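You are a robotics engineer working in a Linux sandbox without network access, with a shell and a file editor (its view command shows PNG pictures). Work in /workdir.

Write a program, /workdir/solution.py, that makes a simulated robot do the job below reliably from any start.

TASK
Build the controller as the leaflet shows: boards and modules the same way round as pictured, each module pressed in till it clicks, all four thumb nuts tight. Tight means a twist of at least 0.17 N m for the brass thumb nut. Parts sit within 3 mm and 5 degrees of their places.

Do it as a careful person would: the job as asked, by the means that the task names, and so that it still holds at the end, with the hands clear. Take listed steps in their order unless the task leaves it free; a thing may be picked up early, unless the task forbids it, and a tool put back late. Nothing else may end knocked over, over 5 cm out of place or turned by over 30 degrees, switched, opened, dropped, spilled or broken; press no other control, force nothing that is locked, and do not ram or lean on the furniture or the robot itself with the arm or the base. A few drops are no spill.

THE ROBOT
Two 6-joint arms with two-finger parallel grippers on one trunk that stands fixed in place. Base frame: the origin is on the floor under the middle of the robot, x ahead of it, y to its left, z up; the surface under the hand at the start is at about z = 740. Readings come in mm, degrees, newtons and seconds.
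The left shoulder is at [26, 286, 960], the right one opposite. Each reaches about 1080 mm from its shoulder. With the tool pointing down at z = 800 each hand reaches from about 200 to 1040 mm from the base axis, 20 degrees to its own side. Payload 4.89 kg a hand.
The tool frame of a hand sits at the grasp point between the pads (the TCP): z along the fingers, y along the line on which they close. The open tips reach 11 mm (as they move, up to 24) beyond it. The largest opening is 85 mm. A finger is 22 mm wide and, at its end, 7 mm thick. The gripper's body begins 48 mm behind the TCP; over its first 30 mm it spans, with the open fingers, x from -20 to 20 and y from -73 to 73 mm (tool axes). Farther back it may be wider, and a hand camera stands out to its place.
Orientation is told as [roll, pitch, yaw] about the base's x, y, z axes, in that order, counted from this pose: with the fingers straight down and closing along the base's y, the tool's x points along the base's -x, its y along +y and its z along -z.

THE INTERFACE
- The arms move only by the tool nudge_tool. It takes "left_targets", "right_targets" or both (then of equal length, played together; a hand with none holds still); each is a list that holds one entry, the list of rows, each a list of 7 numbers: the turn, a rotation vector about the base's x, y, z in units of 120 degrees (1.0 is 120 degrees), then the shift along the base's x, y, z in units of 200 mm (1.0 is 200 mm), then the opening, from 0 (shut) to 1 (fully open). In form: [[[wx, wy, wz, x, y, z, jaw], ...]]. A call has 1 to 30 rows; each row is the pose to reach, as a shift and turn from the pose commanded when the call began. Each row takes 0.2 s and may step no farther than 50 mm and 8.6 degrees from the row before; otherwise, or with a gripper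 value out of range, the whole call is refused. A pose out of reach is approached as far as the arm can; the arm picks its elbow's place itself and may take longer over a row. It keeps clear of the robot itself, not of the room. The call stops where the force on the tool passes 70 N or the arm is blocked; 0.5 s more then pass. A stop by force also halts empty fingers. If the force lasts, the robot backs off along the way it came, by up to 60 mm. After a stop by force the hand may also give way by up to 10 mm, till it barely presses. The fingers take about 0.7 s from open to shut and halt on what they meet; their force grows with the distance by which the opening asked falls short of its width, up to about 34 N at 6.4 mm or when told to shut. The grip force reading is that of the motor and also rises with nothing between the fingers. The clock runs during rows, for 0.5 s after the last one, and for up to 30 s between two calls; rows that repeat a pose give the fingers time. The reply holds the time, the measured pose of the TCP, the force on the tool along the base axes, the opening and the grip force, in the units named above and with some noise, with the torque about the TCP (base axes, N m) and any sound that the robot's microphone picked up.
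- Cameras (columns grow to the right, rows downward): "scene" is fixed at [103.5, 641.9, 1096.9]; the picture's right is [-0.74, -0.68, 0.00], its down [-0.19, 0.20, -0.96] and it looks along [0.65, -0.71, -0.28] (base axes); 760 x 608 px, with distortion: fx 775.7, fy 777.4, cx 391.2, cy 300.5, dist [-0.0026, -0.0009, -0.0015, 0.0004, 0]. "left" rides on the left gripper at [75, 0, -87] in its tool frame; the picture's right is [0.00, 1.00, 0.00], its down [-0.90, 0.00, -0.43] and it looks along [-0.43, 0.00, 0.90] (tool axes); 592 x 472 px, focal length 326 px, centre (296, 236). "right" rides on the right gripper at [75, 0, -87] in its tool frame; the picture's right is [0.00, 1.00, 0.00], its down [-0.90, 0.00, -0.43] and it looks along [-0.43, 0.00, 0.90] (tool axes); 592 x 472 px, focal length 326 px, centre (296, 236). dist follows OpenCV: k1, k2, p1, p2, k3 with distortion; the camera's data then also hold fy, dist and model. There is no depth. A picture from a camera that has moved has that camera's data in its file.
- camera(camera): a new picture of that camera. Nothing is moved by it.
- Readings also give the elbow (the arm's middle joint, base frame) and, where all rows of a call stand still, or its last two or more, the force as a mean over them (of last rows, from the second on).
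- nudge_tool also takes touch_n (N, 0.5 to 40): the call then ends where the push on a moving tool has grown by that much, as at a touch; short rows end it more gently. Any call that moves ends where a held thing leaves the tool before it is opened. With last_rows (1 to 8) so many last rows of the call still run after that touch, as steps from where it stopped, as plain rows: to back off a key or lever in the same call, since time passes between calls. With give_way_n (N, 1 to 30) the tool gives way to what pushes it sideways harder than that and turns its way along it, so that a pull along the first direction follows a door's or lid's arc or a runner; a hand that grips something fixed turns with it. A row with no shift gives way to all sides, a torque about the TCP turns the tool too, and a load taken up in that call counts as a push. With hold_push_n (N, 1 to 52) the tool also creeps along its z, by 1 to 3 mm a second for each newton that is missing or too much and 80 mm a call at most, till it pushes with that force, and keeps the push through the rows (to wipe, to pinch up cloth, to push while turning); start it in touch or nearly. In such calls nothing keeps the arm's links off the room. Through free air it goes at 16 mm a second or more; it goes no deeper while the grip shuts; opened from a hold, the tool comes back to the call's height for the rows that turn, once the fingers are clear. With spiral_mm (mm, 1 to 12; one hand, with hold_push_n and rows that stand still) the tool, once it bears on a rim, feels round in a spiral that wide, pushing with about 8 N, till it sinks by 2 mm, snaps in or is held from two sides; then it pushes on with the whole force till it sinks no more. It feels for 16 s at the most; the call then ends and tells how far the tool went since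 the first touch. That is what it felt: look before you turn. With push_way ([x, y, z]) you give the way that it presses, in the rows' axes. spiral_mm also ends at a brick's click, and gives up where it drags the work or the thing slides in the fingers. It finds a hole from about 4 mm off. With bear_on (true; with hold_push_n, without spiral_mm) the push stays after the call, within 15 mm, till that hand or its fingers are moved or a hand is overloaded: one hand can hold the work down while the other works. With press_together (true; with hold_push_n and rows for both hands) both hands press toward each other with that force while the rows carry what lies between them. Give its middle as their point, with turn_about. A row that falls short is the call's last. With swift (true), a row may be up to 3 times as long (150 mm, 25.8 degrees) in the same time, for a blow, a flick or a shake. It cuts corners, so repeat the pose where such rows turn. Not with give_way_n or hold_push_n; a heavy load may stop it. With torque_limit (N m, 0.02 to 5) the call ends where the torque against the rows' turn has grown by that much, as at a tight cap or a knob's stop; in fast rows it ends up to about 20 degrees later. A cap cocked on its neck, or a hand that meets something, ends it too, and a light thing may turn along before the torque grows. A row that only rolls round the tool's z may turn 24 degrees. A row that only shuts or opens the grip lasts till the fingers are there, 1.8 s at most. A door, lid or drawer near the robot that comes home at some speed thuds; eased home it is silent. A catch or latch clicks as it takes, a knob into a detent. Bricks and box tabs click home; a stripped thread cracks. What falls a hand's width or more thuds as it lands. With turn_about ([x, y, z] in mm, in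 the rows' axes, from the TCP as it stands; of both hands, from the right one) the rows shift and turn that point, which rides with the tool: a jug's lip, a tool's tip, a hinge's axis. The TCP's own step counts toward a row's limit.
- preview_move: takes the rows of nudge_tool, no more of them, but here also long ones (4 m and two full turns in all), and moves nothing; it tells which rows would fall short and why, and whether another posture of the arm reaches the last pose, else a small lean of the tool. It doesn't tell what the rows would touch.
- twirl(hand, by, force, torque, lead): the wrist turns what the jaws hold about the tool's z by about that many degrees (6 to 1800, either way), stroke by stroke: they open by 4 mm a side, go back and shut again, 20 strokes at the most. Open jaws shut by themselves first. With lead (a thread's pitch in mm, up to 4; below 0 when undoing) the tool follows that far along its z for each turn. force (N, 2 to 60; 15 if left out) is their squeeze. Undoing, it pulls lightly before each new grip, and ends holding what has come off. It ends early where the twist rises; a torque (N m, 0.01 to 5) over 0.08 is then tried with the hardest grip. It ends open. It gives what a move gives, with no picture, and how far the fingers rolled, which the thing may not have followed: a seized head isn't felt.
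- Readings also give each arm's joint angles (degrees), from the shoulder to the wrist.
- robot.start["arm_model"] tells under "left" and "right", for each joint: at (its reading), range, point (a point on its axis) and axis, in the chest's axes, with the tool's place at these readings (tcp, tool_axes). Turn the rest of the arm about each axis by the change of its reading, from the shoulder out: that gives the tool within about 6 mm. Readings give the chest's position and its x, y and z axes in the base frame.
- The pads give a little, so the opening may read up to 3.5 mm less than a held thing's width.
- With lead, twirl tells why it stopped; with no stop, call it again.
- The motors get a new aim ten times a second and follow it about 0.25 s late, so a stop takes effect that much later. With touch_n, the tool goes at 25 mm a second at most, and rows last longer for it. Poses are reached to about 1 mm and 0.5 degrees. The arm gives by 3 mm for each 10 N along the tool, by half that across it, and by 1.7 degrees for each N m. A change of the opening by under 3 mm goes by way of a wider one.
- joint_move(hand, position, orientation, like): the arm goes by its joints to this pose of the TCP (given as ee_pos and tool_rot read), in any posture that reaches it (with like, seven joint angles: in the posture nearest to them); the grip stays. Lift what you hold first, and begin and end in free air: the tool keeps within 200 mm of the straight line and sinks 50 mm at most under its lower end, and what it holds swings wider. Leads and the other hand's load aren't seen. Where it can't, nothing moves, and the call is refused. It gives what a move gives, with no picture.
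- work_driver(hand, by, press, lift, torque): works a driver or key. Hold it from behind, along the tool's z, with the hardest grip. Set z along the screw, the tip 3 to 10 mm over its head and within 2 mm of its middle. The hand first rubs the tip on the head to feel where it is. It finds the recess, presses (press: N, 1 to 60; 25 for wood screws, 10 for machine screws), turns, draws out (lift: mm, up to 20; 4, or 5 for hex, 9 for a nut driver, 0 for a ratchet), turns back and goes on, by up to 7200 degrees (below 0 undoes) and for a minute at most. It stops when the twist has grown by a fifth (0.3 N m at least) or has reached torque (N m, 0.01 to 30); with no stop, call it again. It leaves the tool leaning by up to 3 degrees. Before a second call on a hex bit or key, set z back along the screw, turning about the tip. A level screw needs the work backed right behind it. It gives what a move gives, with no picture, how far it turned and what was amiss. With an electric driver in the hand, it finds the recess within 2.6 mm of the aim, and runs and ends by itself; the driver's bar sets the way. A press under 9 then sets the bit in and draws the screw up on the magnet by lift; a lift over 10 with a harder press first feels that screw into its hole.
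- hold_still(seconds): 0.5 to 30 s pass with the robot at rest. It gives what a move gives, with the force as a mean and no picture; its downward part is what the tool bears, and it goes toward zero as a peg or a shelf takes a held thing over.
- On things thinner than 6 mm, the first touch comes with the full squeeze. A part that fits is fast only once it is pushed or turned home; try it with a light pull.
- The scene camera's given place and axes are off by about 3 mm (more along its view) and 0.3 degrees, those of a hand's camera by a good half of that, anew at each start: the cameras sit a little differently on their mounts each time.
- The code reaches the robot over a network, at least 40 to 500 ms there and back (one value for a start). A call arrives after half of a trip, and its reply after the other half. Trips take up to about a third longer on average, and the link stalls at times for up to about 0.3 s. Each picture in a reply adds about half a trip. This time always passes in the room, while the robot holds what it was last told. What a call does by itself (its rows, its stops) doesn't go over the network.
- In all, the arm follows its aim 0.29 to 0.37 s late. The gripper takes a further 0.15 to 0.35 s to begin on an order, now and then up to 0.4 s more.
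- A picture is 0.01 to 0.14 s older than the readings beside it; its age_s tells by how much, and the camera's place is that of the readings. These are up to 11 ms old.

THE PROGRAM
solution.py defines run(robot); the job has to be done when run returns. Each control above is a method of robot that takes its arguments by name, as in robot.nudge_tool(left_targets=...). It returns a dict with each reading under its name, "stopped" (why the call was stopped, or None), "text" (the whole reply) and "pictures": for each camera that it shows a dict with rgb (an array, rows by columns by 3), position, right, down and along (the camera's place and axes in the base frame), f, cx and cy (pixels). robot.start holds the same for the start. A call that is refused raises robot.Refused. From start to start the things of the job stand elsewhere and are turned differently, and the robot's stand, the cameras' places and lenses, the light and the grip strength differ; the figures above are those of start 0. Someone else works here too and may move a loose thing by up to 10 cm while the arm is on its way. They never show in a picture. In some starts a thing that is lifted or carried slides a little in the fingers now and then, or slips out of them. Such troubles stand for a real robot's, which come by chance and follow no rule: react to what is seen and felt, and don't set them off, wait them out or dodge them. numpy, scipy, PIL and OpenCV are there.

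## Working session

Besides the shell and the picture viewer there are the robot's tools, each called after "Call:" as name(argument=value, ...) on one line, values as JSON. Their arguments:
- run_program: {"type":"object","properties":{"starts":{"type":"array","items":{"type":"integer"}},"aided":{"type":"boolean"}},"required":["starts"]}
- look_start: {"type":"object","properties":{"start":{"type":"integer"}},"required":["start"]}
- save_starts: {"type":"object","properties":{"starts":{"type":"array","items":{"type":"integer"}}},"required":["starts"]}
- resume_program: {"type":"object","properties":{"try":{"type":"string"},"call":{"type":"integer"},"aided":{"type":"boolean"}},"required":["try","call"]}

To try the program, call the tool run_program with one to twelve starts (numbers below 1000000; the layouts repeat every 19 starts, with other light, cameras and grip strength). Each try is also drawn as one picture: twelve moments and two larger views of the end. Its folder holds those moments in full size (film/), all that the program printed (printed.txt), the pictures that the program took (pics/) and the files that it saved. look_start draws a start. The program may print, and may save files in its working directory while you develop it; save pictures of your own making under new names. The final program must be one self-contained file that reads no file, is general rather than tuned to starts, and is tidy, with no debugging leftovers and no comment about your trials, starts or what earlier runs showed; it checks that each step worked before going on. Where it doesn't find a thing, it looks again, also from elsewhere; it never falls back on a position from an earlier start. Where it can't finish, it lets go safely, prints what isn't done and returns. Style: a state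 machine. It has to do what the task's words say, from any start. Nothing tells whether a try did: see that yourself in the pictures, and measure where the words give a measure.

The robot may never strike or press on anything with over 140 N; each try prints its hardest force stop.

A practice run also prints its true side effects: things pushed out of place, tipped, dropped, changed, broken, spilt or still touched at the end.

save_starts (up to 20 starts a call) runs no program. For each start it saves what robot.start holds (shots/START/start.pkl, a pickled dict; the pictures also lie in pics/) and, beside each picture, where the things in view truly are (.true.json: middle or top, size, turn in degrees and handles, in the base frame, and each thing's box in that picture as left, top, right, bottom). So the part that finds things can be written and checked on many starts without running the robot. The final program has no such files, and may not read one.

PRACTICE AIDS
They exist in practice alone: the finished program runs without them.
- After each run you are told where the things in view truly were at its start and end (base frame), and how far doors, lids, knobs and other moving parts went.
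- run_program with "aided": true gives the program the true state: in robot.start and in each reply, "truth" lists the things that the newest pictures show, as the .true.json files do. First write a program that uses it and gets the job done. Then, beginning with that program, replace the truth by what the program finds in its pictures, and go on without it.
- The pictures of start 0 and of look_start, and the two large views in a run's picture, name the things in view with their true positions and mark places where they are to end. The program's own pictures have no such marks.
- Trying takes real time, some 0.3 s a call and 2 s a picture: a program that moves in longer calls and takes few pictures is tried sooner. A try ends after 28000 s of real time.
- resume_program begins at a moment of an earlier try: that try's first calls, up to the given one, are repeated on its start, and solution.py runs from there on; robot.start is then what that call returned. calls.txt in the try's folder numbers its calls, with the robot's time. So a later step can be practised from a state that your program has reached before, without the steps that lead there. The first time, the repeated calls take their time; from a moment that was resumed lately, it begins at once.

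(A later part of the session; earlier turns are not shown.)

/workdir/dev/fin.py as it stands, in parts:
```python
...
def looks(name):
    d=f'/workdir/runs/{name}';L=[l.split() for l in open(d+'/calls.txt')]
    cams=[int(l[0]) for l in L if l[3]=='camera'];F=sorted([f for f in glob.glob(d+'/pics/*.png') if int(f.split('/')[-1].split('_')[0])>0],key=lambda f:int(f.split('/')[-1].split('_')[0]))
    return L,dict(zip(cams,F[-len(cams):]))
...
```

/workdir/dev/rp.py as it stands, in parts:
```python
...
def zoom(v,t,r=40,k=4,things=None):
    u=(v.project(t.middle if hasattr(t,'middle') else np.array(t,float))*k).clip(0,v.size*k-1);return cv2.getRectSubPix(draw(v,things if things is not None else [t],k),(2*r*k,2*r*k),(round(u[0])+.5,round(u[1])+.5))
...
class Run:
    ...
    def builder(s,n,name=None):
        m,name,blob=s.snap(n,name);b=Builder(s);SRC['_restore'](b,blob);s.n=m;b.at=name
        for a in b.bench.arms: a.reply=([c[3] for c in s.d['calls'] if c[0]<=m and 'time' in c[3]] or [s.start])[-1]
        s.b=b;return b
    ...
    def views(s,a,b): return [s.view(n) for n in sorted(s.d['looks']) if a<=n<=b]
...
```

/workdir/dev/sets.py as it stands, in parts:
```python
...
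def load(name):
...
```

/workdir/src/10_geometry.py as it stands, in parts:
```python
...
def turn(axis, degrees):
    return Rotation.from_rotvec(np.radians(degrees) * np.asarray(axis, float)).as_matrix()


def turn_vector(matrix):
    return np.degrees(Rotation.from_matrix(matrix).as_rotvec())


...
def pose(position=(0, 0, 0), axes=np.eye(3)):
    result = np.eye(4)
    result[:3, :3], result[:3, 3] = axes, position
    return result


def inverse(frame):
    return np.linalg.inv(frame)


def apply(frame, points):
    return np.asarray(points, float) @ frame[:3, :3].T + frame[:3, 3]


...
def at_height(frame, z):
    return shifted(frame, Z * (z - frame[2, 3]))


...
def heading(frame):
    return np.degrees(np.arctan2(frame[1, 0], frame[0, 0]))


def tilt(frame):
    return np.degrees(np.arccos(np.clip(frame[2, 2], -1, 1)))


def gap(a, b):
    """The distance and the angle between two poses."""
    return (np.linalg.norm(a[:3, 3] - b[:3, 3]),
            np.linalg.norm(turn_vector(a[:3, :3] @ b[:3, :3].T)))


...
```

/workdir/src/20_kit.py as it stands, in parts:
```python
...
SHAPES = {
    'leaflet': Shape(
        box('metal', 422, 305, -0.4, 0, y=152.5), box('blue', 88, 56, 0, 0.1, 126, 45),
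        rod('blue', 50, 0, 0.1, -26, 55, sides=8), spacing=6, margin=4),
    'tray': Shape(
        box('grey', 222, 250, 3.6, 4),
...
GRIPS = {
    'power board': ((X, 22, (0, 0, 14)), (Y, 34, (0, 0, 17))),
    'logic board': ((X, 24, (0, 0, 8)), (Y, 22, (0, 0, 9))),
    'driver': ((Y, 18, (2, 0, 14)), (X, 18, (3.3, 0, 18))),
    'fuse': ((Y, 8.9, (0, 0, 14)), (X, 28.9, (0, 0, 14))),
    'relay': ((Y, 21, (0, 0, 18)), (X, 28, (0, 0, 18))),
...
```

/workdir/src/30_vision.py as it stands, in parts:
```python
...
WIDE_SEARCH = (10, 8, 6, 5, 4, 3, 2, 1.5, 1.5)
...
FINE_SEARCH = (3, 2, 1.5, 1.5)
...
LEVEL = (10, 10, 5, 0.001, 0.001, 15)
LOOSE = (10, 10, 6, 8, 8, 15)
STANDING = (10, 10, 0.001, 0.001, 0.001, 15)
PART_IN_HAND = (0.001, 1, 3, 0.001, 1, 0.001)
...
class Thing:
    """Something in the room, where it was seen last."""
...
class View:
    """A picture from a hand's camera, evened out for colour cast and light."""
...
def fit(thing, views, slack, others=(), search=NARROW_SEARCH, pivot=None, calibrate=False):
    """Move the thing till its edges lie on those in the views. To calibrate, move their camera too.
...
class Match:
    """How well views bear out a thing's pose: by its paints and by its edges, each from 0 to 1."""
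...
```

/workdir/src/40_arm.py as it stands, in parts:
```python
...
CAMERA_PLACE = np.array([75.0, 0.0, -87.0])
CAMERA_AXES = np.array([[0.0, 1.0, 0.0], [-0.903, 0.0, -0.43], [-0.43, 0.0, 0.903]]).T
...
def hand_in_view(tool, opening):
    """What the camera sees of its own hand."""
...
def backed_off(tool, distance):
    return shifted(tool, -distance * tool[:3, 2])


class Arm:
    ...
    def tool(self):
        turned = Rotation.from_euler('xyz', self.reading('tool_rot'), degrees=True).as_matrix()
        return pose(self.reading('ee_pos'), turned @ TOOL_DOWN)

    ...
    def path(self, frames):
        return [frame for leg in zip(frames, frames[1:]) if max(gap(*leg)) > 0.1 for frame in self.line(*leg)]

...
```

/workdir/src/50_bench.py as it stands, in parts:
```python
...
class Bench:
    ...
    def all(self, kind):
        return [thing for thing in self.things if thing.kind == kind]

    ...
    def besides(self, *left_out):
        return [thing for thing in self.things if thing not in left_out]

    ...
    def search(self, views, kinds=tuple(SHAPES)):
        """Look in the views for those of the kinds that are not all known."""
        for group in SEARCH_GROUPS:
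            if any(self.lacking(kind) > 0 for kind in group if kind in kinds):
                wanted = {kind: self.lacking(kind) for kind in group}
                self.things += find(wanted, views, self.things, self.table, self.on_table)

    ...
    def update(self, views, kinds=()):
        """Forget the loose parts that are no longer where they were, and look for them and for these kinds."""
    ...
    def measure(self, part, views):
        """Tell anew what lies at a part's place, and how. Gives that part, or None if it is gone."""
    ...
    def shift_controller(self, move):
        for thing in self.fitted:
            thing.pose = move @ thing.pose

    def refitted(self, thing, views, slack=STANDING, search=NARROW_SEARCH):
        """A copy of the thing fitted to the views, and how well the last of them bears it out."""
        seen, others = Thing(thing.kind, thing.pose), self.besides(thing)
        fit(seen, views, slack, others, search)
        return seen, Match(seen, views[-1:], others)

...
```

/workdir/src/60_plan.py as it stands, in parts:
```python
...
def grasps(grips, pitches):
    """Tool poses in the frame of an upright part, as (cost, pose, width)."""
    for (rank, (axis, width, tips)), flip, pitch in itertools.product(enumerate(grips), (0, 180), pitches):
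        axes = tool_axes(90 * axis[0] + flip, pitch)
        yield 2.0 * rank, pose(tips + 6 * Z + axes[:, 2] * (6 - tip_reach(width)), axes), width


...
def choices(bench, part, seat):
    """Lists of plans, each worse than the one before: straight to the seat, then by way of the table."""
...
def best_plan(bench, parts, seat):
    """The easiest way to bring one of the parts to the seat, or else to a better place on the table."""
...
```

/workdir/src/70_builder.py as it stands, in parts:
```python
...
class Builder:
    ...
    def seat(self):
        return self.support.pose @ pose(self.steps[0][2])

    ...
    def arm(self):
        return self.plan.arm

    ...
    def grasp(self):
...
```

View /workdir/runs/020_start3004/film.png

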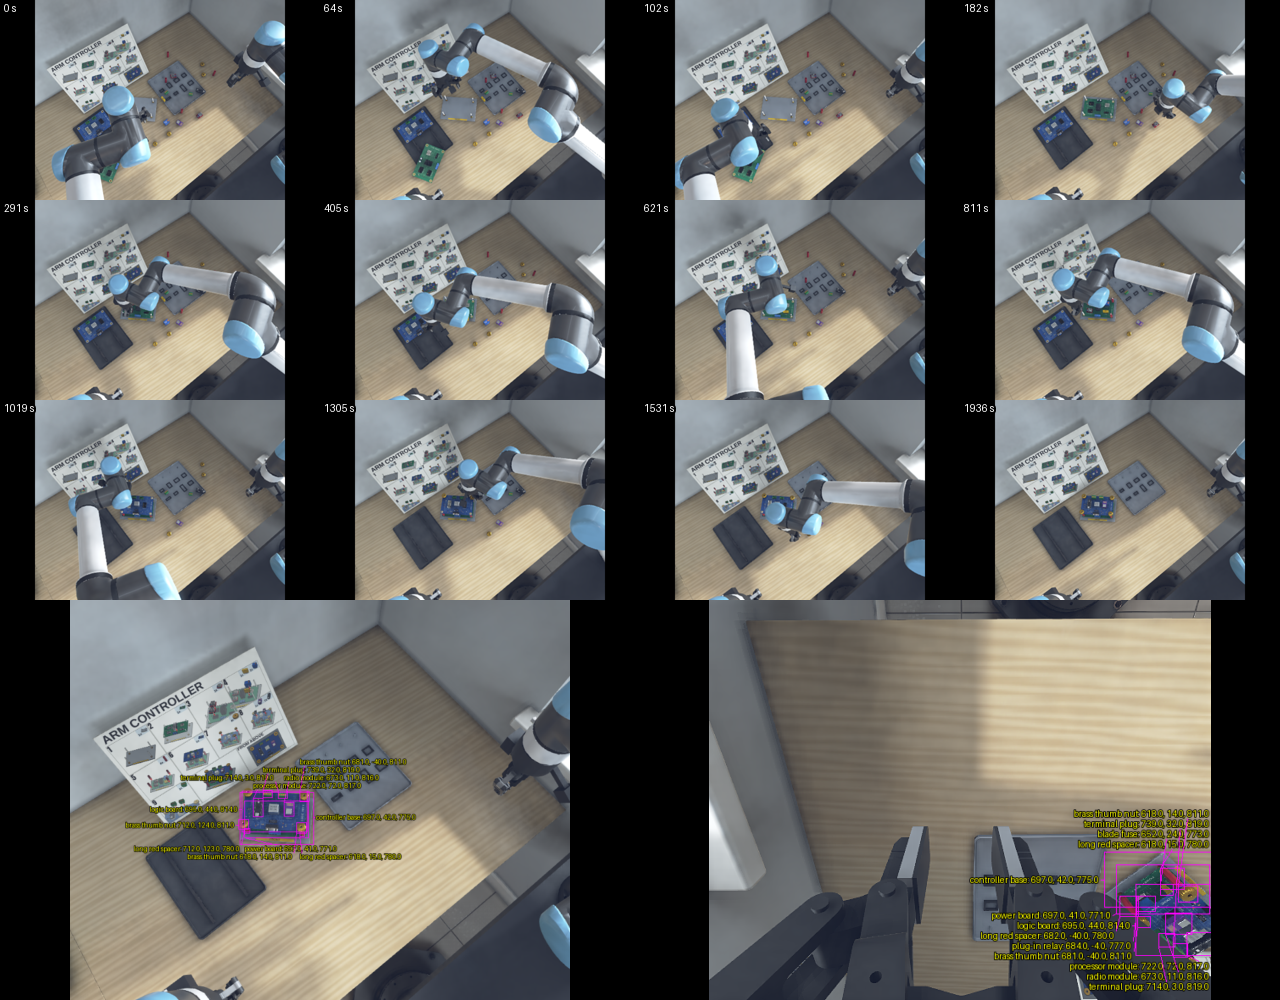

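```bash
cd /workdir && python -m dev.fin 020_start3004 140 340 | cut -c1-200; awk '$1==140||$1==340' runs/020_start3004/calls.txt
```

```text
140:1.4 141:2.3 142:1.6 143:1.4 144:6.2 
#145 CAM 174_right.png tool [713.5  75.5 902.2]
 146:2.4 
#147 CAM 176_right.png tool [707.4  84.8 830. ]
 148:1.8 149:1.3 150:1.4 151:1.4 152:1.4 153:2.3 154:2.2 155:2.0 156:1.6 157:1.2 158:2.0 159:1.5 
#160 CAM 191_right.png tool [704.6  83.  837.8]
 161:3.8 
#162 CAM 193_right.png tool [582.8 -33.7 834. ]
 163:2.5 
#164 CAM 195_right.png tool [654.1 -93.4 822.6]
 165:2.1 166:1.4 167:1.3 168:1.4 169:1.4 170:2.4 171:2.3 172:1.4 173:3.2 
#174 CAM 206_right.png tool [662.9  42.7 906.4]
 175:2.3 
#176 CAM 208_right.png tool [651.2  21.  832.7]
 177:1.8 178:1.4 179:1.4 180:1.4 181:2.2 182:2.3 183:2.0 184:1.2 185:5.0 186:2.4 187:1.2 188:1.6 189:1.6 
#190 CAM 223_right.png tool [647.8  24.7 838.7]
 191:2.5 
#192 CAM 226_right.png tool [572.2  88.3 886.1]
 193:2.3 
#194 CAM 228_right.png tool [608.   58.8 935.6]
 195:2.7 
#196 CAM 230_right.png tool [676.9  -2.4 882.8]
 197:6.9 198:3.5 
#199 CAM 233_left.png tool [649.6  16.6 871. ]
 200:2.5 
#201 CAM 236_left.png tool [594.6  67.  799.7]
 202:4.4 203:3.4 204:3.5 
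#205 CAM 240_right.png tool [630.4  36.8 943.7]
 206:2.7 
#207 CAM 242_right.png tool [653.4 164.9 849.5]
 208:4.4 
#209 CAM 244_right.png tool [630.8  36.8 945. ]
 210:2.6 
#211 CAM 247_right.png tool [655.6 164.6 851. ]
 212:4.5 
#213 CAM 249_right.png tool [628.5  37.5 945.1]
 214:2.5 
#215 CAM 251_right.png tool [655.8 163.7 849.6]
 216:4.4 
#217 CAM 253_right.png tool [633.6  35.4 945.6]
 218:2.6 
#219 CAM 255_right.png tool [655.5 168.5 849. ]
 220:4.1 
#221 CAM 257_right.png tool [630.3  35.4 944.1]
 222:2.8 
#223 CAM 260_right.png tool [653.2 163.7 853.9]
 224:4.6 
#225 CAM 262_right.png tool [632.8  35.5 946.8]
 226:2.7 
#227 CAM 264_right.png tool [654.6 168.  853.5]
 228:6.1 229:4.8 
#230 CAM 267_left.png tool [629.2  43.3 838.9]
 231:3.3 
#232 CAM 270_left.png tool [600.   80.6 796.3]
 233:4.1 234:2.3 235:5.2 236:3.5 
#237 CAM 275_right.png tool [627.8  35.7 945.2]
 238:2.3 
#239 CAM 277_right.png tool [735.3  35.6 870.1]
 240:4.7 
#241 CAM 279_right.png tool [678.5 120.6 843.6]
 242:2.2 
#243 CAM 282_right.png tool [629.6  44.5 823.8]
 244:6.8 245:3.2 
#246 CAM 285_left.png tool [623.2  44.3 850.4]
 247:2.5 
#248 CAM 287_left.png tool [595.2  68.7 800. ]
 249:4.6 250:1.4 251:1.3 252:1.4 253:1.4 254:2.4 255:1.7 256:1.4 257:4.0 
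#258 CAM 298_left.png tool [409.3  61.1 788.4]
 259:1.6 260:1.4 261:1.4 262:1.4 263:1.4 264:1.8 265:1.2 266:1.9 267:1.6 268:3.3 
#269 CAM 309_left.png tool [426.2  52.2 868.7]
 270:2.3 
#271 CAM 312_left.png tool [366.4  87.4 801. ]
 272:2.5 273:1.4 274:2.4 275:2.1 276:1.4 277:5.5 
#278 CAM 319_left.png tool [397.4  41.5 789.7]
 279:1.6 280:1.4 281:1.4 282:1.4 283:1.3 284:2.0 285:1.1 286:2.0 287:1.6 288:4.3 
#289 CAM 331_left.png tool [492.7  10.1 837.7]
 290:2.4 
#291 CAM 333_left.png tool [412.6  61.1 821.1]
 292:1.9 293:1.4 294:2.4 295:1.7 296:1.4 297:3.7 
#298 CAM 340_left.png tool [686.4  43.  904.5]
 299:2.5 
#300 CAM 342_left.png tool [653.7  22.  830.6]
 301:1.8 302:1.3 303:1.4 304:1.4 305:1.3 306:2.4 307:2.0 308:2.0 309:1.6 310:1.1 311:2.0 312:1.6 
#313 CAM 356_left.png tool [652.5  24.2 837.5]
 314:3.3 
#315 CAM 358_left.png tool [543.5  68.2 847.4]
 316:2.2 
#317 CAM 360_left.png tool [546.3 -27.5 824.7]
 318:1.9 319:1.3 320:2.4 321:1.8 322:1.4 323:3.0 
#324 CAM 368_left.png tool [702.9  29.2 899.7]
 325:2.4 
#326 CAM 370_left.png tool [682.5  -6.4 834.3]
 327:1.8 328:1.3 329:1.4 330:1.4 331:1.4 332:2.4 333:1.9 334:1.8 335:1.2 336:2.0 337:1.5 
#338 CAM 382_left.png tool [686.1  -2.3 839.8]
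 339:3.6 
#340 CAM 384_left.png tool [749.2 -59.1 839.5]

140 272.1 s nudge_tool
340 646.4 s camera
```

```bash
cd /workdir && cat > /tmp/m.py <<'E'
import sys,cv2,numpy as np,json
def crop(d,f,P,r=70,k=3):
    im=cv2.imread(f'{d}/pics/{f}.png');j=json.load(open(f'{d}/pics/{f}.json'));v=np.array(P)-j['position']
    u=j['f']*np.array([v@j['right'],v@j['down']])/(v@j['along'])+[j['cx'],j['cy']]
    rr=r*j['f']/(v@j['along'])/1.6
    c=cv2.resize(cv2.getRectSubPix(im,(int(2*rr),int(2*rr)),tuple(map(float,u))),(420,420),interpolation=cv2.INTER_CUBIC);cv2.putText(c,f,(4,16),0,.5,(0,255,255),1);return c
if __name__=='__main__':
    d='runs/020_start3004'
    ims=[crop(d,f,(658,-94,758)) for f in ('193_right','195_right')]+[crop(d,f,(652,24,790)) for f in '206_right 208_right 223_right 226_right 228_right 230_right 236_left 240_right 242_right 287_left'.split()]
    cv2.imwrite('v/f3004.png',np.vstack([np.hstack(ims[i:i+4]) for i in (0,4,8)]))
E
python /tmp/m.py
```

```text
(no output)
```

View /workdir/v/f3004.png

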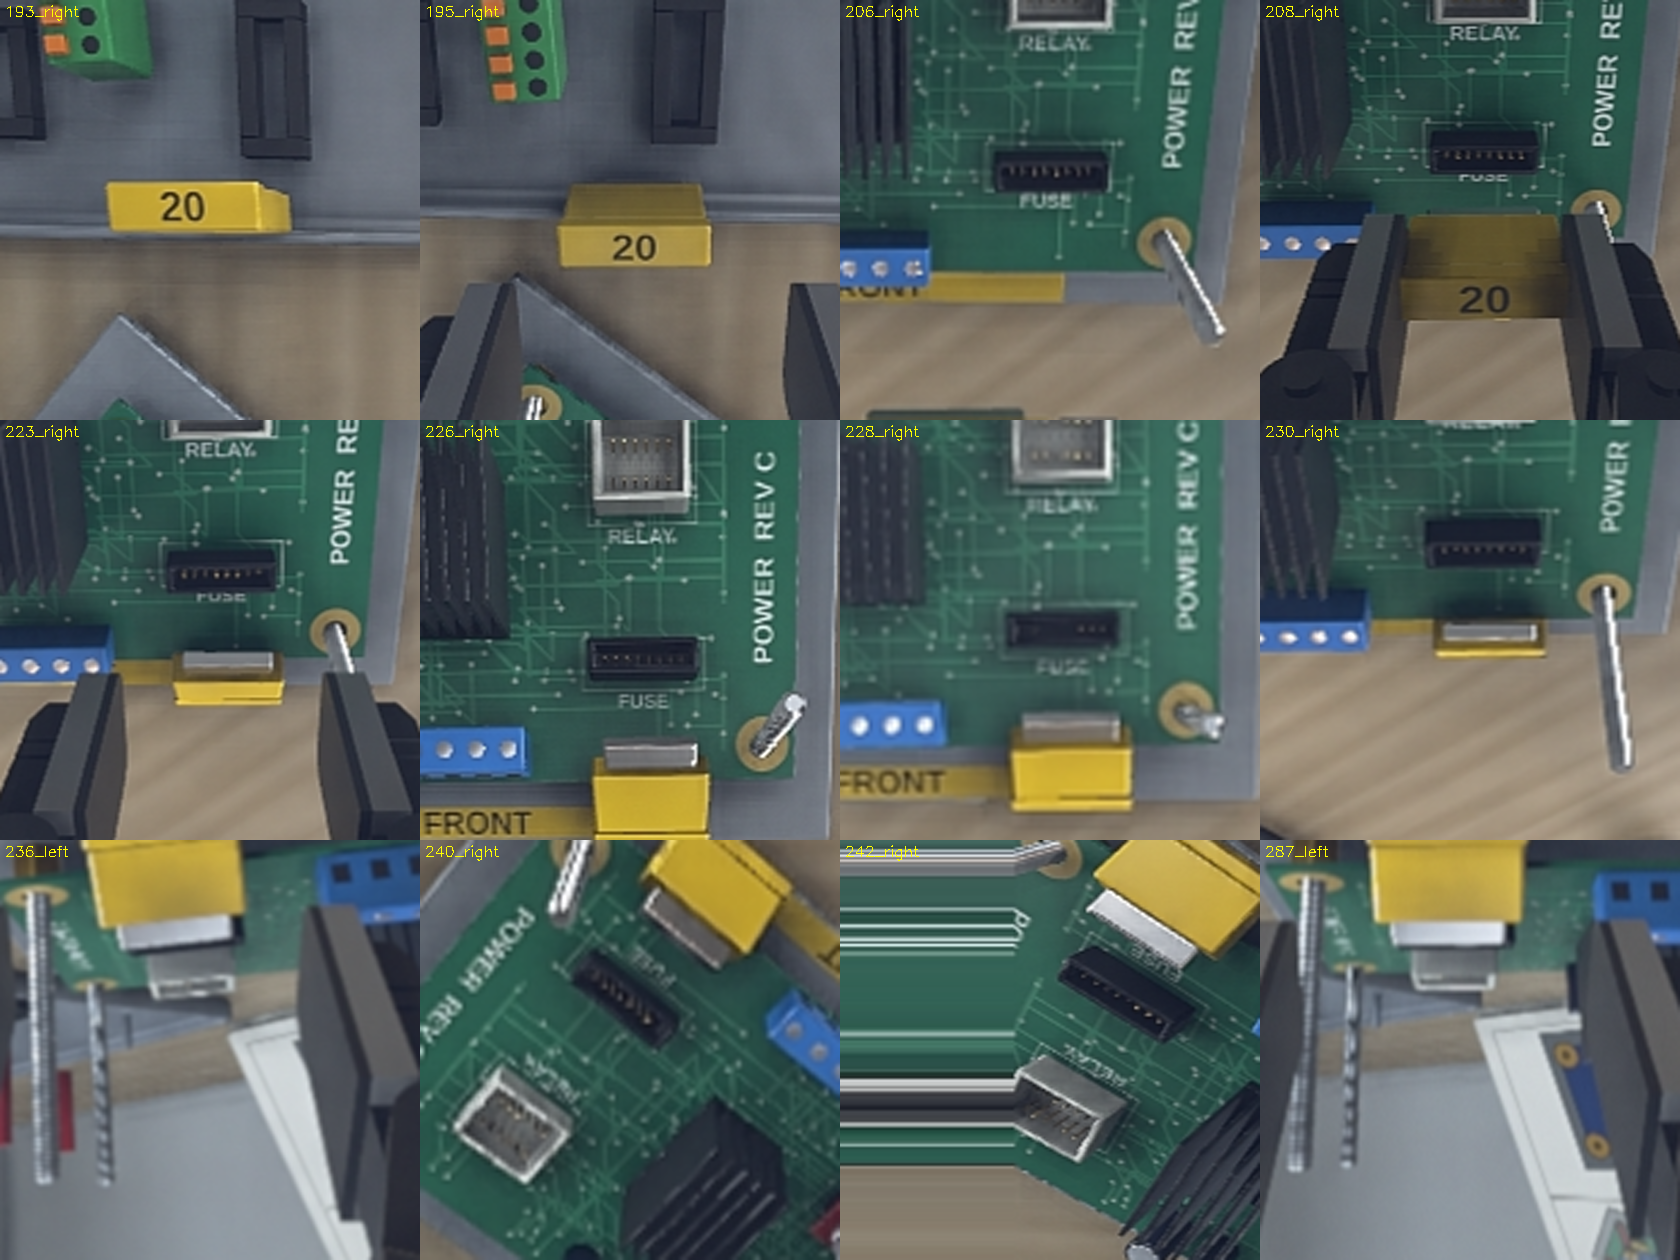

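```bash
cd /workdir && export OMP_NUM_THREADS=1 && cat > /tmp/t5.py <<'E'
import sys;sys.path.insert(0,'/workdir')
from dev.rp import *
from dev.fin import looks
r=Run('016_start21')
for m,name,blob in r.d['snaps']:
    b=r.builder(m,name)
    if b.steps[0][0]=='fuse' and name=='approach': break
B=b.bench;L,P=looks('020_start3004')
for a in B.arms: a.mount_error[:]=np.eye(4)
def view(n,op=85):
    f=P[n];p=json.load(open(f[:-3]+'json'));p['rgb']=cv2.imread(f)[...,::-1].copy()
    R=Rotation.from_matrix(np.c_[p['right'],p['down'],p['along']]@CAMERA_AXES.T).as_matrix();tool=pose(p['position']-R@CAMERA_PLACE,R)
    v=View(p,hand_in_view(tool,op),B.arms['right' in f].mount_error);v.raw=p['rgb'];v.n=n;v.tool=tool;return v
N=sorted(P);base=Thing('base',pose((698,39,740),turn(Z,-132)))
for k in (4,10):
    V=[view(n) for n in N[k:k+6]];fit(base,V,LEVEL,search=(16,12,10));fit(base,V,LEVEL,search=WIDE_SEARCH,calibrate=True);base.pose=at_height(base.pose,740);fit(base,V,STANDING,search=FINE_SEARCH,calibrate=True)
B.shift_controller(base.pose@inverse(B.fitted[0].pose))
pb=B.all('power board')[0];seen,m=B.refitted(pb,[view(192),view(194),view(196)],search=WIDE_SEARCH);B.shift_controller(seen.pose@inverse(pb.pose))
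if __name__=='__main__':
  print(fmt(pb),fm(m),[a.mount_error[:3,3].round(1) for a in B.arms],b.seat[:3,3])
  for pair in ((194,196),(205,207),(209,211),(213,215),(217,219),(221,223),(225,227),(237,239)):
    B.things=[t for t in B.things if t.kind!='fuse'];V=[view(n) for n in pair];B.search(V,['fuse'])
    for f in B.all('fuse'):
        t0=time.time();p=best_plan(B,[f],b.seat);print(pair,fmt(f),apply(inverse(pb.pose),f.middle).round(1),f.pose[2,:3].round(2),round(f.bottom,1),fm(f.match),p and (p.arm.side,round(p.cost,1)),round(time.time()-t0))
E
python /tmp/t5.py
```

```text
power board [696.1  39.4 770.8] h-131 t0 (0.81,0.86,looks 0.86,q 0.61,s 5080,True) [array([ 1.1, -1.8,  2. ]), array([-0.4, -0.5,  1. ])] [650.68  21.69 758.8 ]
(194, 196) fuse [625.1  41.5 751.7] h-135 t95 [ 44.6 -55.3  -3.3] [-0.08  0.99 -0.08] 745.0 (0.59,0.50,looks 1.76,q 0.29,s 66,True) ('right', np.float64(17.0)) 0
(205, 207) fuse [628.6  37.2 756.1] h-142 t95 [ 45.6 -49.8   1.1] [ 0.21  0.97 -0.08] 747.5 (0.86,0.65,looks 2.00,q 0.56,s 234,True) None 1
(209, 211) fuse [628.3  37.5 756.1] h-142 t95 [ 45.6 -50.3   1.1] [ 0.22  0.97 -0.09] 747.4 (0.87,0.66,looks 2.00,q 0.57,s 239,True) None 1
(213, 215) fuse [628.4  37.  755.6] h-142 t95 [ 45.9 -49.9   0.6] [ 0.22  0.97 -0.08] 746.9 (0.87,0.67,looks 2.00,q 0.58,s 239,True) None 1
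(217, 219) fuse [628.6  36.8 755.9] h-143 t96 [ 45.9 -49.6   0.9] [ 0.22  0.97 -0.1 ] 747.1 (0.86,0.65,looks 2.00,q 0.55,s 228,True) None 1
(221, 223) fuse [628.5  37.4 756.3] h-142 t95 [ 45.5 -50.1   1.3] [ 0.23  0.97 -0.09] 747.5 (0.87,0.67,looks 2.00,q 0.58,s 241,True) None 1
(225, 227) fuse [628.8  37.1 755.8] h-140 t95 [ 45.5 -49.6   0.8] [ 0.21  0.97 -0.08] 747.3 (0.85,0.65,looks 2.00,q 0.56,s 231,True) None 1
(237, 239) fuse [625.4  42.5 759.5] h56 t4 [ 43.7 -55.7   4.5] [-0.06  0.05  1.  ] 745.0 (0.94,0.55,looks 2.00,q 0.52,s 127,True) ('right', np.float64(19.4)) 0
```

```bash
cd /workdir && export OMP_NUM_THREADS=1 && cat > /tmp/t6.py <<'E'
exec(open('/tmp/t5.py').read().split("if __name__")[0])
B.things=[t for t in B.things if t.kind!='fuse'];V=[view(n) for n in (205,207)];B.search(V,['fuse']);f=B.all('fuse')[0]
W=[view(n) for n in (192,194,196,199,205,207,230,241)]
ims=[zoom(v,f,40,4) for v in V+W[:2]]
g=Thing('fuse',pb.pose@pose((44,-42,3),turn(X,105)))
fit(g,W,LOOSE,B.besides(f),WIDE_SEARCH);print(fmt(g),apply(inverse(pb.pose),g.middle),g.pose[2,:3],g.bottom,fm(Match(g,V,B.besides(f))))
ims+=[zoom(v,g,40,4) for v in V+W[:2]]
f0=f.pose;f.pose=g.pose;p=best_plan(B,[f],b.seat);print(p and (p.arm.side,p.cost))
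f.pose=f0
for i in range(3):
    fit(f,V,LOOSE,B.besides(f));print(fmt(f),f.pose[2,:3],fm(Match(f,V,B.besides(f))),bool(best_plan(B,[f],b.seat)))
print(SHAPES['fuse'].rests)
cv2.imwrite('v/f3004b.png',np.vstack([np.hstack(ims[:4]),np.hstack(ims[4:])])[...,::-1])
E
python /tmp/t6.py
```

```text
fuse [627.8  40.  760.7] h-130 t133 [ 43.94 -52.3    5.71] [-0.02  0.73 -0.68] 747.752662703573 (0.94,0.86,looks 2.00,q 0.80,s 343,True)
('right', np.float64(17.39817284210718))
fuse [628.   39.7 759.4] h-140 t99 [ 0.23  0.96 -0.15] (0.90,0.63,looks 2.00,q 0.57,s 242,True) True
fuse [627.7  40.5 759.9] h-139 t106 [ 0.24  0.93 -0.28] (0.93,0.58,looks 2.00,q 0.54,s 234,True) False
fuse [627.8  40.3 759.7] h-136 t120 [ 0.17  0.85 -0.5 ] (0.93,0.75,looks 2.00,q 0.70,s 302,True) True
[[ 0.    1.    0.02]
 [-0.   -1.    0.02]
 [-0.   -0.   -1.  ]
 [-1.    0.    0.04]
 [ 1.    0.    0.04]
 [ 0.    0.    1.  ]]
```

View /workdir/v/f3004b.png

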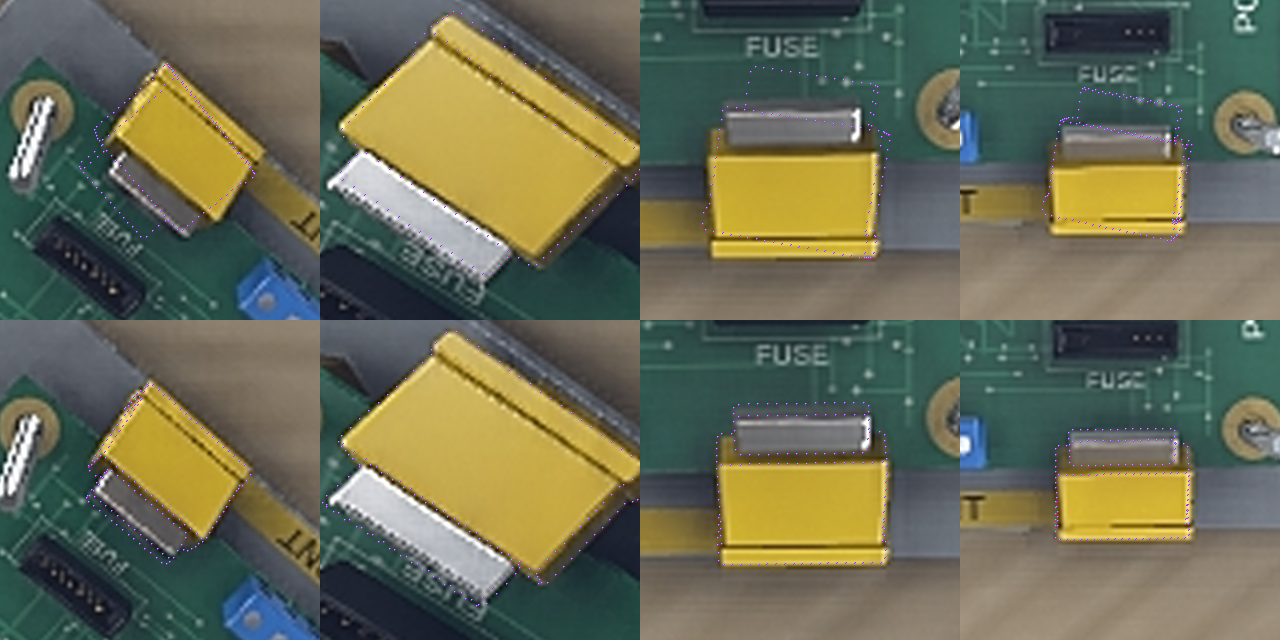

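```bash
cd /workdir && export OMP_NUM_THREADS=1 && cat > /tmp/t7.py <<'E'
import sys;sys.path.insert(0,'/workdir')
from dev.rp import *
import os,collections
C=collections.defaultdict(list)
for d in sorted(glob.glob('/workdir/runs/01[3-9]_*')):
    if not os.path.exists(d+'/rec.pkl'): continue
    r=Run(os.path.basename(d));S=r.d['snaps']
    for i,(m,name,blob) in enumerate(S[:-1]):
        if name=='press_in':
            try: b=r.builder(m,name)
            except Exception as e: break
            sp=any('spiral_mm' in r.calls[n][2] for n in range(m+1,S[i+1][0]+1))
            ax='XY'[int(abs(b.plan.grasp[1,1])>.7)]
            C[b.steps[0][0],ax].append(('S' if sp else '.')+('' if [s[1] for s in S[i+1:i+4]]==['release','check','tick_off'] else '!'))
for k in sorted(C): print(k,collections.Counter(C[k]))
E
python /tmp/t7.py
cat > /tmp/t8.py <<'E'
exec(open('/tmp/t5.py').read().split("if __name__")[0])
f=B.all('fuse')[0];print(fmt(f));V=[view(162,43),view(164,43)];f=B.measure(f,V);print(fmt(f),f.pose[2,:3])
for p in sorted(next(choices(B,f,b.seat)),key=lambda p:p.cost): print(p.arm.side,round(p.cost,1),p.width,p.opening,round(heading(p.pick)))
v=view(176,27);p=[p for p in next(choices(B,f,b.seat)) if p.width>20 and gap(p.hover,V[1].tool)[1]<30][0]
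for slack in (PART_IN_HAND,(1,1,3,.001,10,.001),(2,1,3,.1,20,.1)):
  g=Thing('fuse',v.tool@inverse(p.grasp));h=g.pose;m0=Match(g,[v]);fit(g,[v],slack,pivot=backed_off(v.tool,-18));D=inverse(h)@g.pose;print(D[:3,3].round(1),turn_vector(D[:3,:3]).round(1),fm(m0),fm(Match(g,[v])))
cv2.imwrite('v/f3004c.png',np.hstack([zoom(v,Thing('fuse',h),70,4),zoom(v,g,70,4)])[...,::-1])
E
python /tmp/t8.py
```

```text
('driver', 'X') Counter({'.!': 8})
('driver', 'Y') Counter({'.!': 67, 'S!': 1})
('fuse', 'X') Counter({'.!': 5})
('fuse', 'Y') Counter({'.!': 33})
('plug', 'X') Counter({'.!': 9})
('plug', 'Y') Counter({'.!': 55})
('processor', 'X') Counter({'.!': 28})
('processor', 'Y') Counter({'.!': 4})
('radio', 'Y') Counter({'.!': 31, 'S!': 1})
('relay', 'Y') Counter({'.!': 38})
fuse [657.6 -94.1 757.7] h-178 t1
fuse [656.9 -93.4 757.9] h-179 t0 [-0. -0.  1.]Traceback (most recent call last):
  File "/tmp/t8.py", line 4, in <module>
    v=view(176,27);p=[p for p in next(choices(B,f,b.seat)) if p.width>20 and gap(p.hover,V[1].tool)[1]<30][0]
                     ~~~~~~~~~~~~~~~~~~~~~~~~~~~~~~~~~~~~~~~~~~~~~~~~~~~~~~~~~~~~~~~~~~~~~~~~~~~~~~~~~~~~~^^^
IndexError: list index out of range
```

View /workdir/v/f3004c.png

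```text
The path /workdir/v/f3004c.png does not exist. Please provide a valid path.
```

```bash
cd /workdir && export OMP_NUM_THREADS=1 && cat > /tmp/t8.py <<'E'
exec(open('/tmp/t5.py').read().split("if __name__")[0])
f=B.all('fuse')[0];V=[view(162,43),view(164,43)];f=B.measure(f,V);print(fmt(f),f.pose[2,:3])
print([fmt(t) for t in B.things if np.linalg.norm(t.middle-f.middle)<60])
for n in (164,176,190,300,313): print(n,view(n).tool[:3,2].round(3),heading(view(n).tool))
for k,c in zip((0,1),choices(B,f,b.seat)):
  for p in sorted(c,key=lambda p:p.cost): print(k,p.arm.side,round(p.cost,1),p.width,p.opening,round(heading(p.pick)))
v=view(176,27);G=min((g for _,g,w in grasps(GRIPS['fuse'],(0,18,-18))),key=lambda g:gap(b.seat@g,v.tool)[1])
for slack in (PART_IN_HAND,(1,1,3,.001,10,.001),(2,1,3,.1,20,.1)):
  g=Thing('fuse',v.tool@inverse(G));h=g.pose;m0=Match(g,[v]);fit(g,[v],slack,pivot=backed_off(v.tool,-18));D=inverse(h)@g.pose;print(D[:3,3].round(1),turn_vector(D[:3,:3]).round(1),fm(m0),fm(Match(g,[v])))
cv2.imwrite('v/f3004c.png',np.hstack([zoom(V[0],f,50,4),zoom(V[1],f,50,4),zoom(v,Thing('fuse',h),50,4),zoom(v,g,50,4)])[...,::-1])
E
python /tmp/t8.py
```

```text
fuse [656.9 -93.4 757.9] h-179 t0 [-0. -0.  1.]
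['plug [ 678.8 -131.2  756.5] h93 t0', 'fuse [656.9 -93.4 757.9] h-179 t0']
164 [-0.01  0.01 -1.  ] -88.47377508578208
176 [-0.  0. -1.] -40.85369994580158
190 [-0.01  0.   -1.  ] -41.32215564087419
300 [-0.01  0.   -1.  ] -130.5775462839564
313 [-0.    0.01 -1.  ] -130.57164870543073
1 right 18.5 28.9 42.9 91
1 left 19.7 28.9 42.9 91
1 right 20.3 28.9 42.9 -89
1 left 23.1 28.9 42.9 -89
[ 0.1 -0.  -1.9] [-0.1  0.   0. ] (0.74,0.19,looks 0.97,q 0.13,s 50,False) (0.78,0.80,looks 0.97,q 0.56,s 230,True)
[-0.   0.2 -1.4] [-0.4  0.   0. ] (0.74,0.19,looks 0.97,q 0.13,s 50,False) (0.77,0.80,looks 0.97,q 0.55,s 228,True)
[-0.   0.5 -1. ] [-0.6  0.   0. ] (0.74,0.19,looks 0.97,q 0.13,s 50,False) (0.77,0.81,looks 0.97,q 0.56,s 227,True)
```

View /workdir/v/f3004c.png

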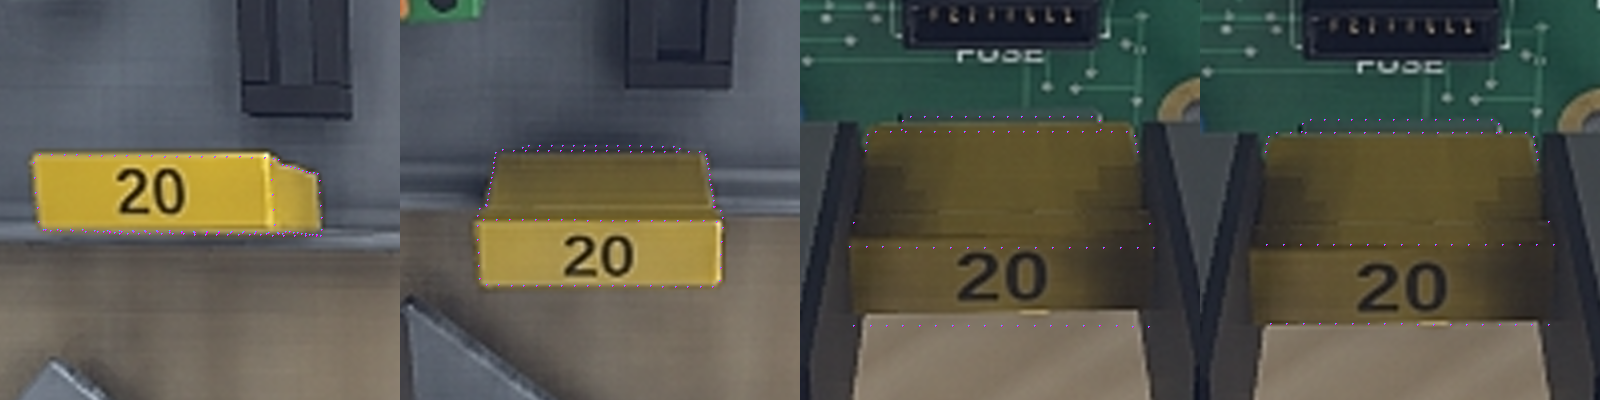

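```bash
cd /workdir && export OMP_NUM_THREADS=1 && cat dev/tfind.py && (time python -m dev.tfind > /tmp/tfind_before.txt) 2>&1 | grep real; cut -c1-250 /tmp/tfind_before.txt
```

```text
from dev.vis import *
cv2.setNumThreads(1)
def true_list(s,L):
    T=json.load(open(f'shots/{s}/pics/000_scene.true.json'))['things']
    return T+[t for t in things(L) if not any(o['name']==t['name'] and np.linalg.norm(np.subtract(o['centre'],t['centre']))<6 for o in T)]
def one(s):
    L=log(s);mt=pickle.load(open('dev/fitted.pkl','rb'))[s][0];t0=time.process_time()
    if 'raw' in sys.argv: mt={k:np.zeros(6) for k in mt}
    vs=[mkview(l,mt) for l in L if l['tag'] in('over','survey')];known=[];tm=[]
    for kinds in (['leaflet'],['base'],['tray'],['power board'],['logic board'],['radio'],['plug'],['driver','spacer'],['relay'],['fuse','nut'],['processor']):
        t1=time.process_time();known+=find({k:dict(plug=2,driver=2,spacer=4,nut=4).get(k,1) for k in kinds},vs[:2] if kinds[0] in('leaflet','base') else vs,known,740);tm.append(round(time.process_time()-t1,1))
    out=[f'{s}: {time.process_time()-t0:.0f}s '+' '.join(f'{k.kind}{k.pose[:3,3].round()} {heading(k.pose):.0f} ({k.match.paints:.2f},{k.match.edges:.2f})' for k in known if k.kind in('leaflet','tray'))];left=[k for k in known if k.kind not in('leaflet','tray')];st=[];nuts=0
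    for t in true_list(s,L):
        kind=KIND[t['name']];c=[k for k in left if k.kind==kind and np.linalg.norm((k.middle-t['centre'])[:2])<10]
        if not c: out.append(f'   MISSED {kind} {t["centre"]} {t["tilt"]}');continue
        k=c[0];left.remove(k);e=k.middle-t['centre'];ey=wrap(heading(k.pose)-t['yaw'],{'fuse':180,'spacer':1,'nut':1}.get(kind,360));nuts+=kind=='nut'
        st.append((kind,k.match.paints,k.match.edges))
        if np.linalg.norm(e[:2])>2.5 or abs(e[2])>5 or abs(ey)>8 or abs(tilt(k.pose)-t['tilt'])>7: out.append(f'   off {kind} {e.round(1)} yaw {ey:.0f} tilt {tilt(k.pose):.0f}/{t["tilt"]} ({k.match.paints:.2f},{k.match.edges:.2f}) {k.match.looks:.1f}')
    for k in left:
        if k.kind=='nut' and nuts+sum(o.kind=='nut' for o in left)==4 and tilt(k.pose)<8: continue
        out.append(f'   extra {k.kind} {k.middle.round()} tilt {tilt(k.pose):.0f} ({k.match.paints:.2f},{k.match.edges:.2f}) {k.match.looks:.1f}')
    if sum(o.kind=='nut' for o in known)!=4: out.append('   NUTS %d'%sum(o.kind=='nut' for o in known))
    save(f'f{s}',grid([draw(v,known) for v in vs[1:]],3))
    return '\n'.join(out),st,tm
if __name__=='__main__':
    import multiprocessing as mp
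    S=[int(a) for a in sys.argv[1:] if a.isdigit()] or sorted(LOGS);ST=[];TM=[]
    for o,st,tm in mp.Pool(2).imap(one,S): print(o,flush=True);ST+=st;TM.append(tm)
    print(np.mean(TM,0).round(1))
    for k in SHAPES:
        a=np.array([x[1:] for x in ST if x[0]==k])
        if len(a): print(k,len(a),np.percentile(a,[0,10,50],axis=0).T.round(2).tolist())
real	0m1.660s
```

```bash
cd /workdir && export OMP_NUM_THREADS=1 && cat > dev/treg.py <<'E'
from dev.rp import *
import os,multiprocessing as mp
def one(d):
    r=Run(os.path.basename(d));S=r.d['snaps'];out=[];sw=0
    for i,(m,name,blob) in enumerate(S[:-1]):
        if name=='look_nearby' or name=='sweep' and not sw and '019' in d:
            sw+=name=='sweep'
            b=r.builder(m,name);B=b.bench;V=r.views(m+1,S[i+1][0]);old=list(B.things);t0=time.process_time()
            if not V: continue
            B.search(V) if name=='sweep' else B.update(V,[b.kind])
            out.append(((os.path.basename(d),m,name),time.process_time()-t0,[(t.kind,t.pose,t.middle,t.match.quality) for t in B.besides(*old)]))
    return out
if __name__=='__main__':
    if len(sys.argv)==2:
        pickle.dump(sum(mp.Pool(2).map(one,sorted(glob.glob('/workdir/runs/019_*')+glob.glob('/workdir/runs/016_*')),1),[]),open(sys.argv[1],'wb'))
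    else:
        A,Bb=(pickle.load(open(f,'rb')) for f in sys.argv[1:]);print(len(A),sum(a[1] for a in A),sum(a[1] for a in Bb),sum(len(a[2]) for a in A))
        f=lambda L,M:[f'{k} {m.round()} t{tilt(p):.0f} q{q:.2f}' for k,p,m,q in L if not any(k==o[0] and max(gap(p,o[1]))<1 for o in M)]
        for a,b in zip(A,Bb):
            if f(a[2],b[2]) or f(b[2],a[2]): print(a[0],f(a[2],b[2]),'=>',f(b[2],a[2]))
E
time python -m dev.treg /tmp/regA.pkl
```

```text
real	1m56.025s
user	3m43.971s
sys	0m0.677s
```

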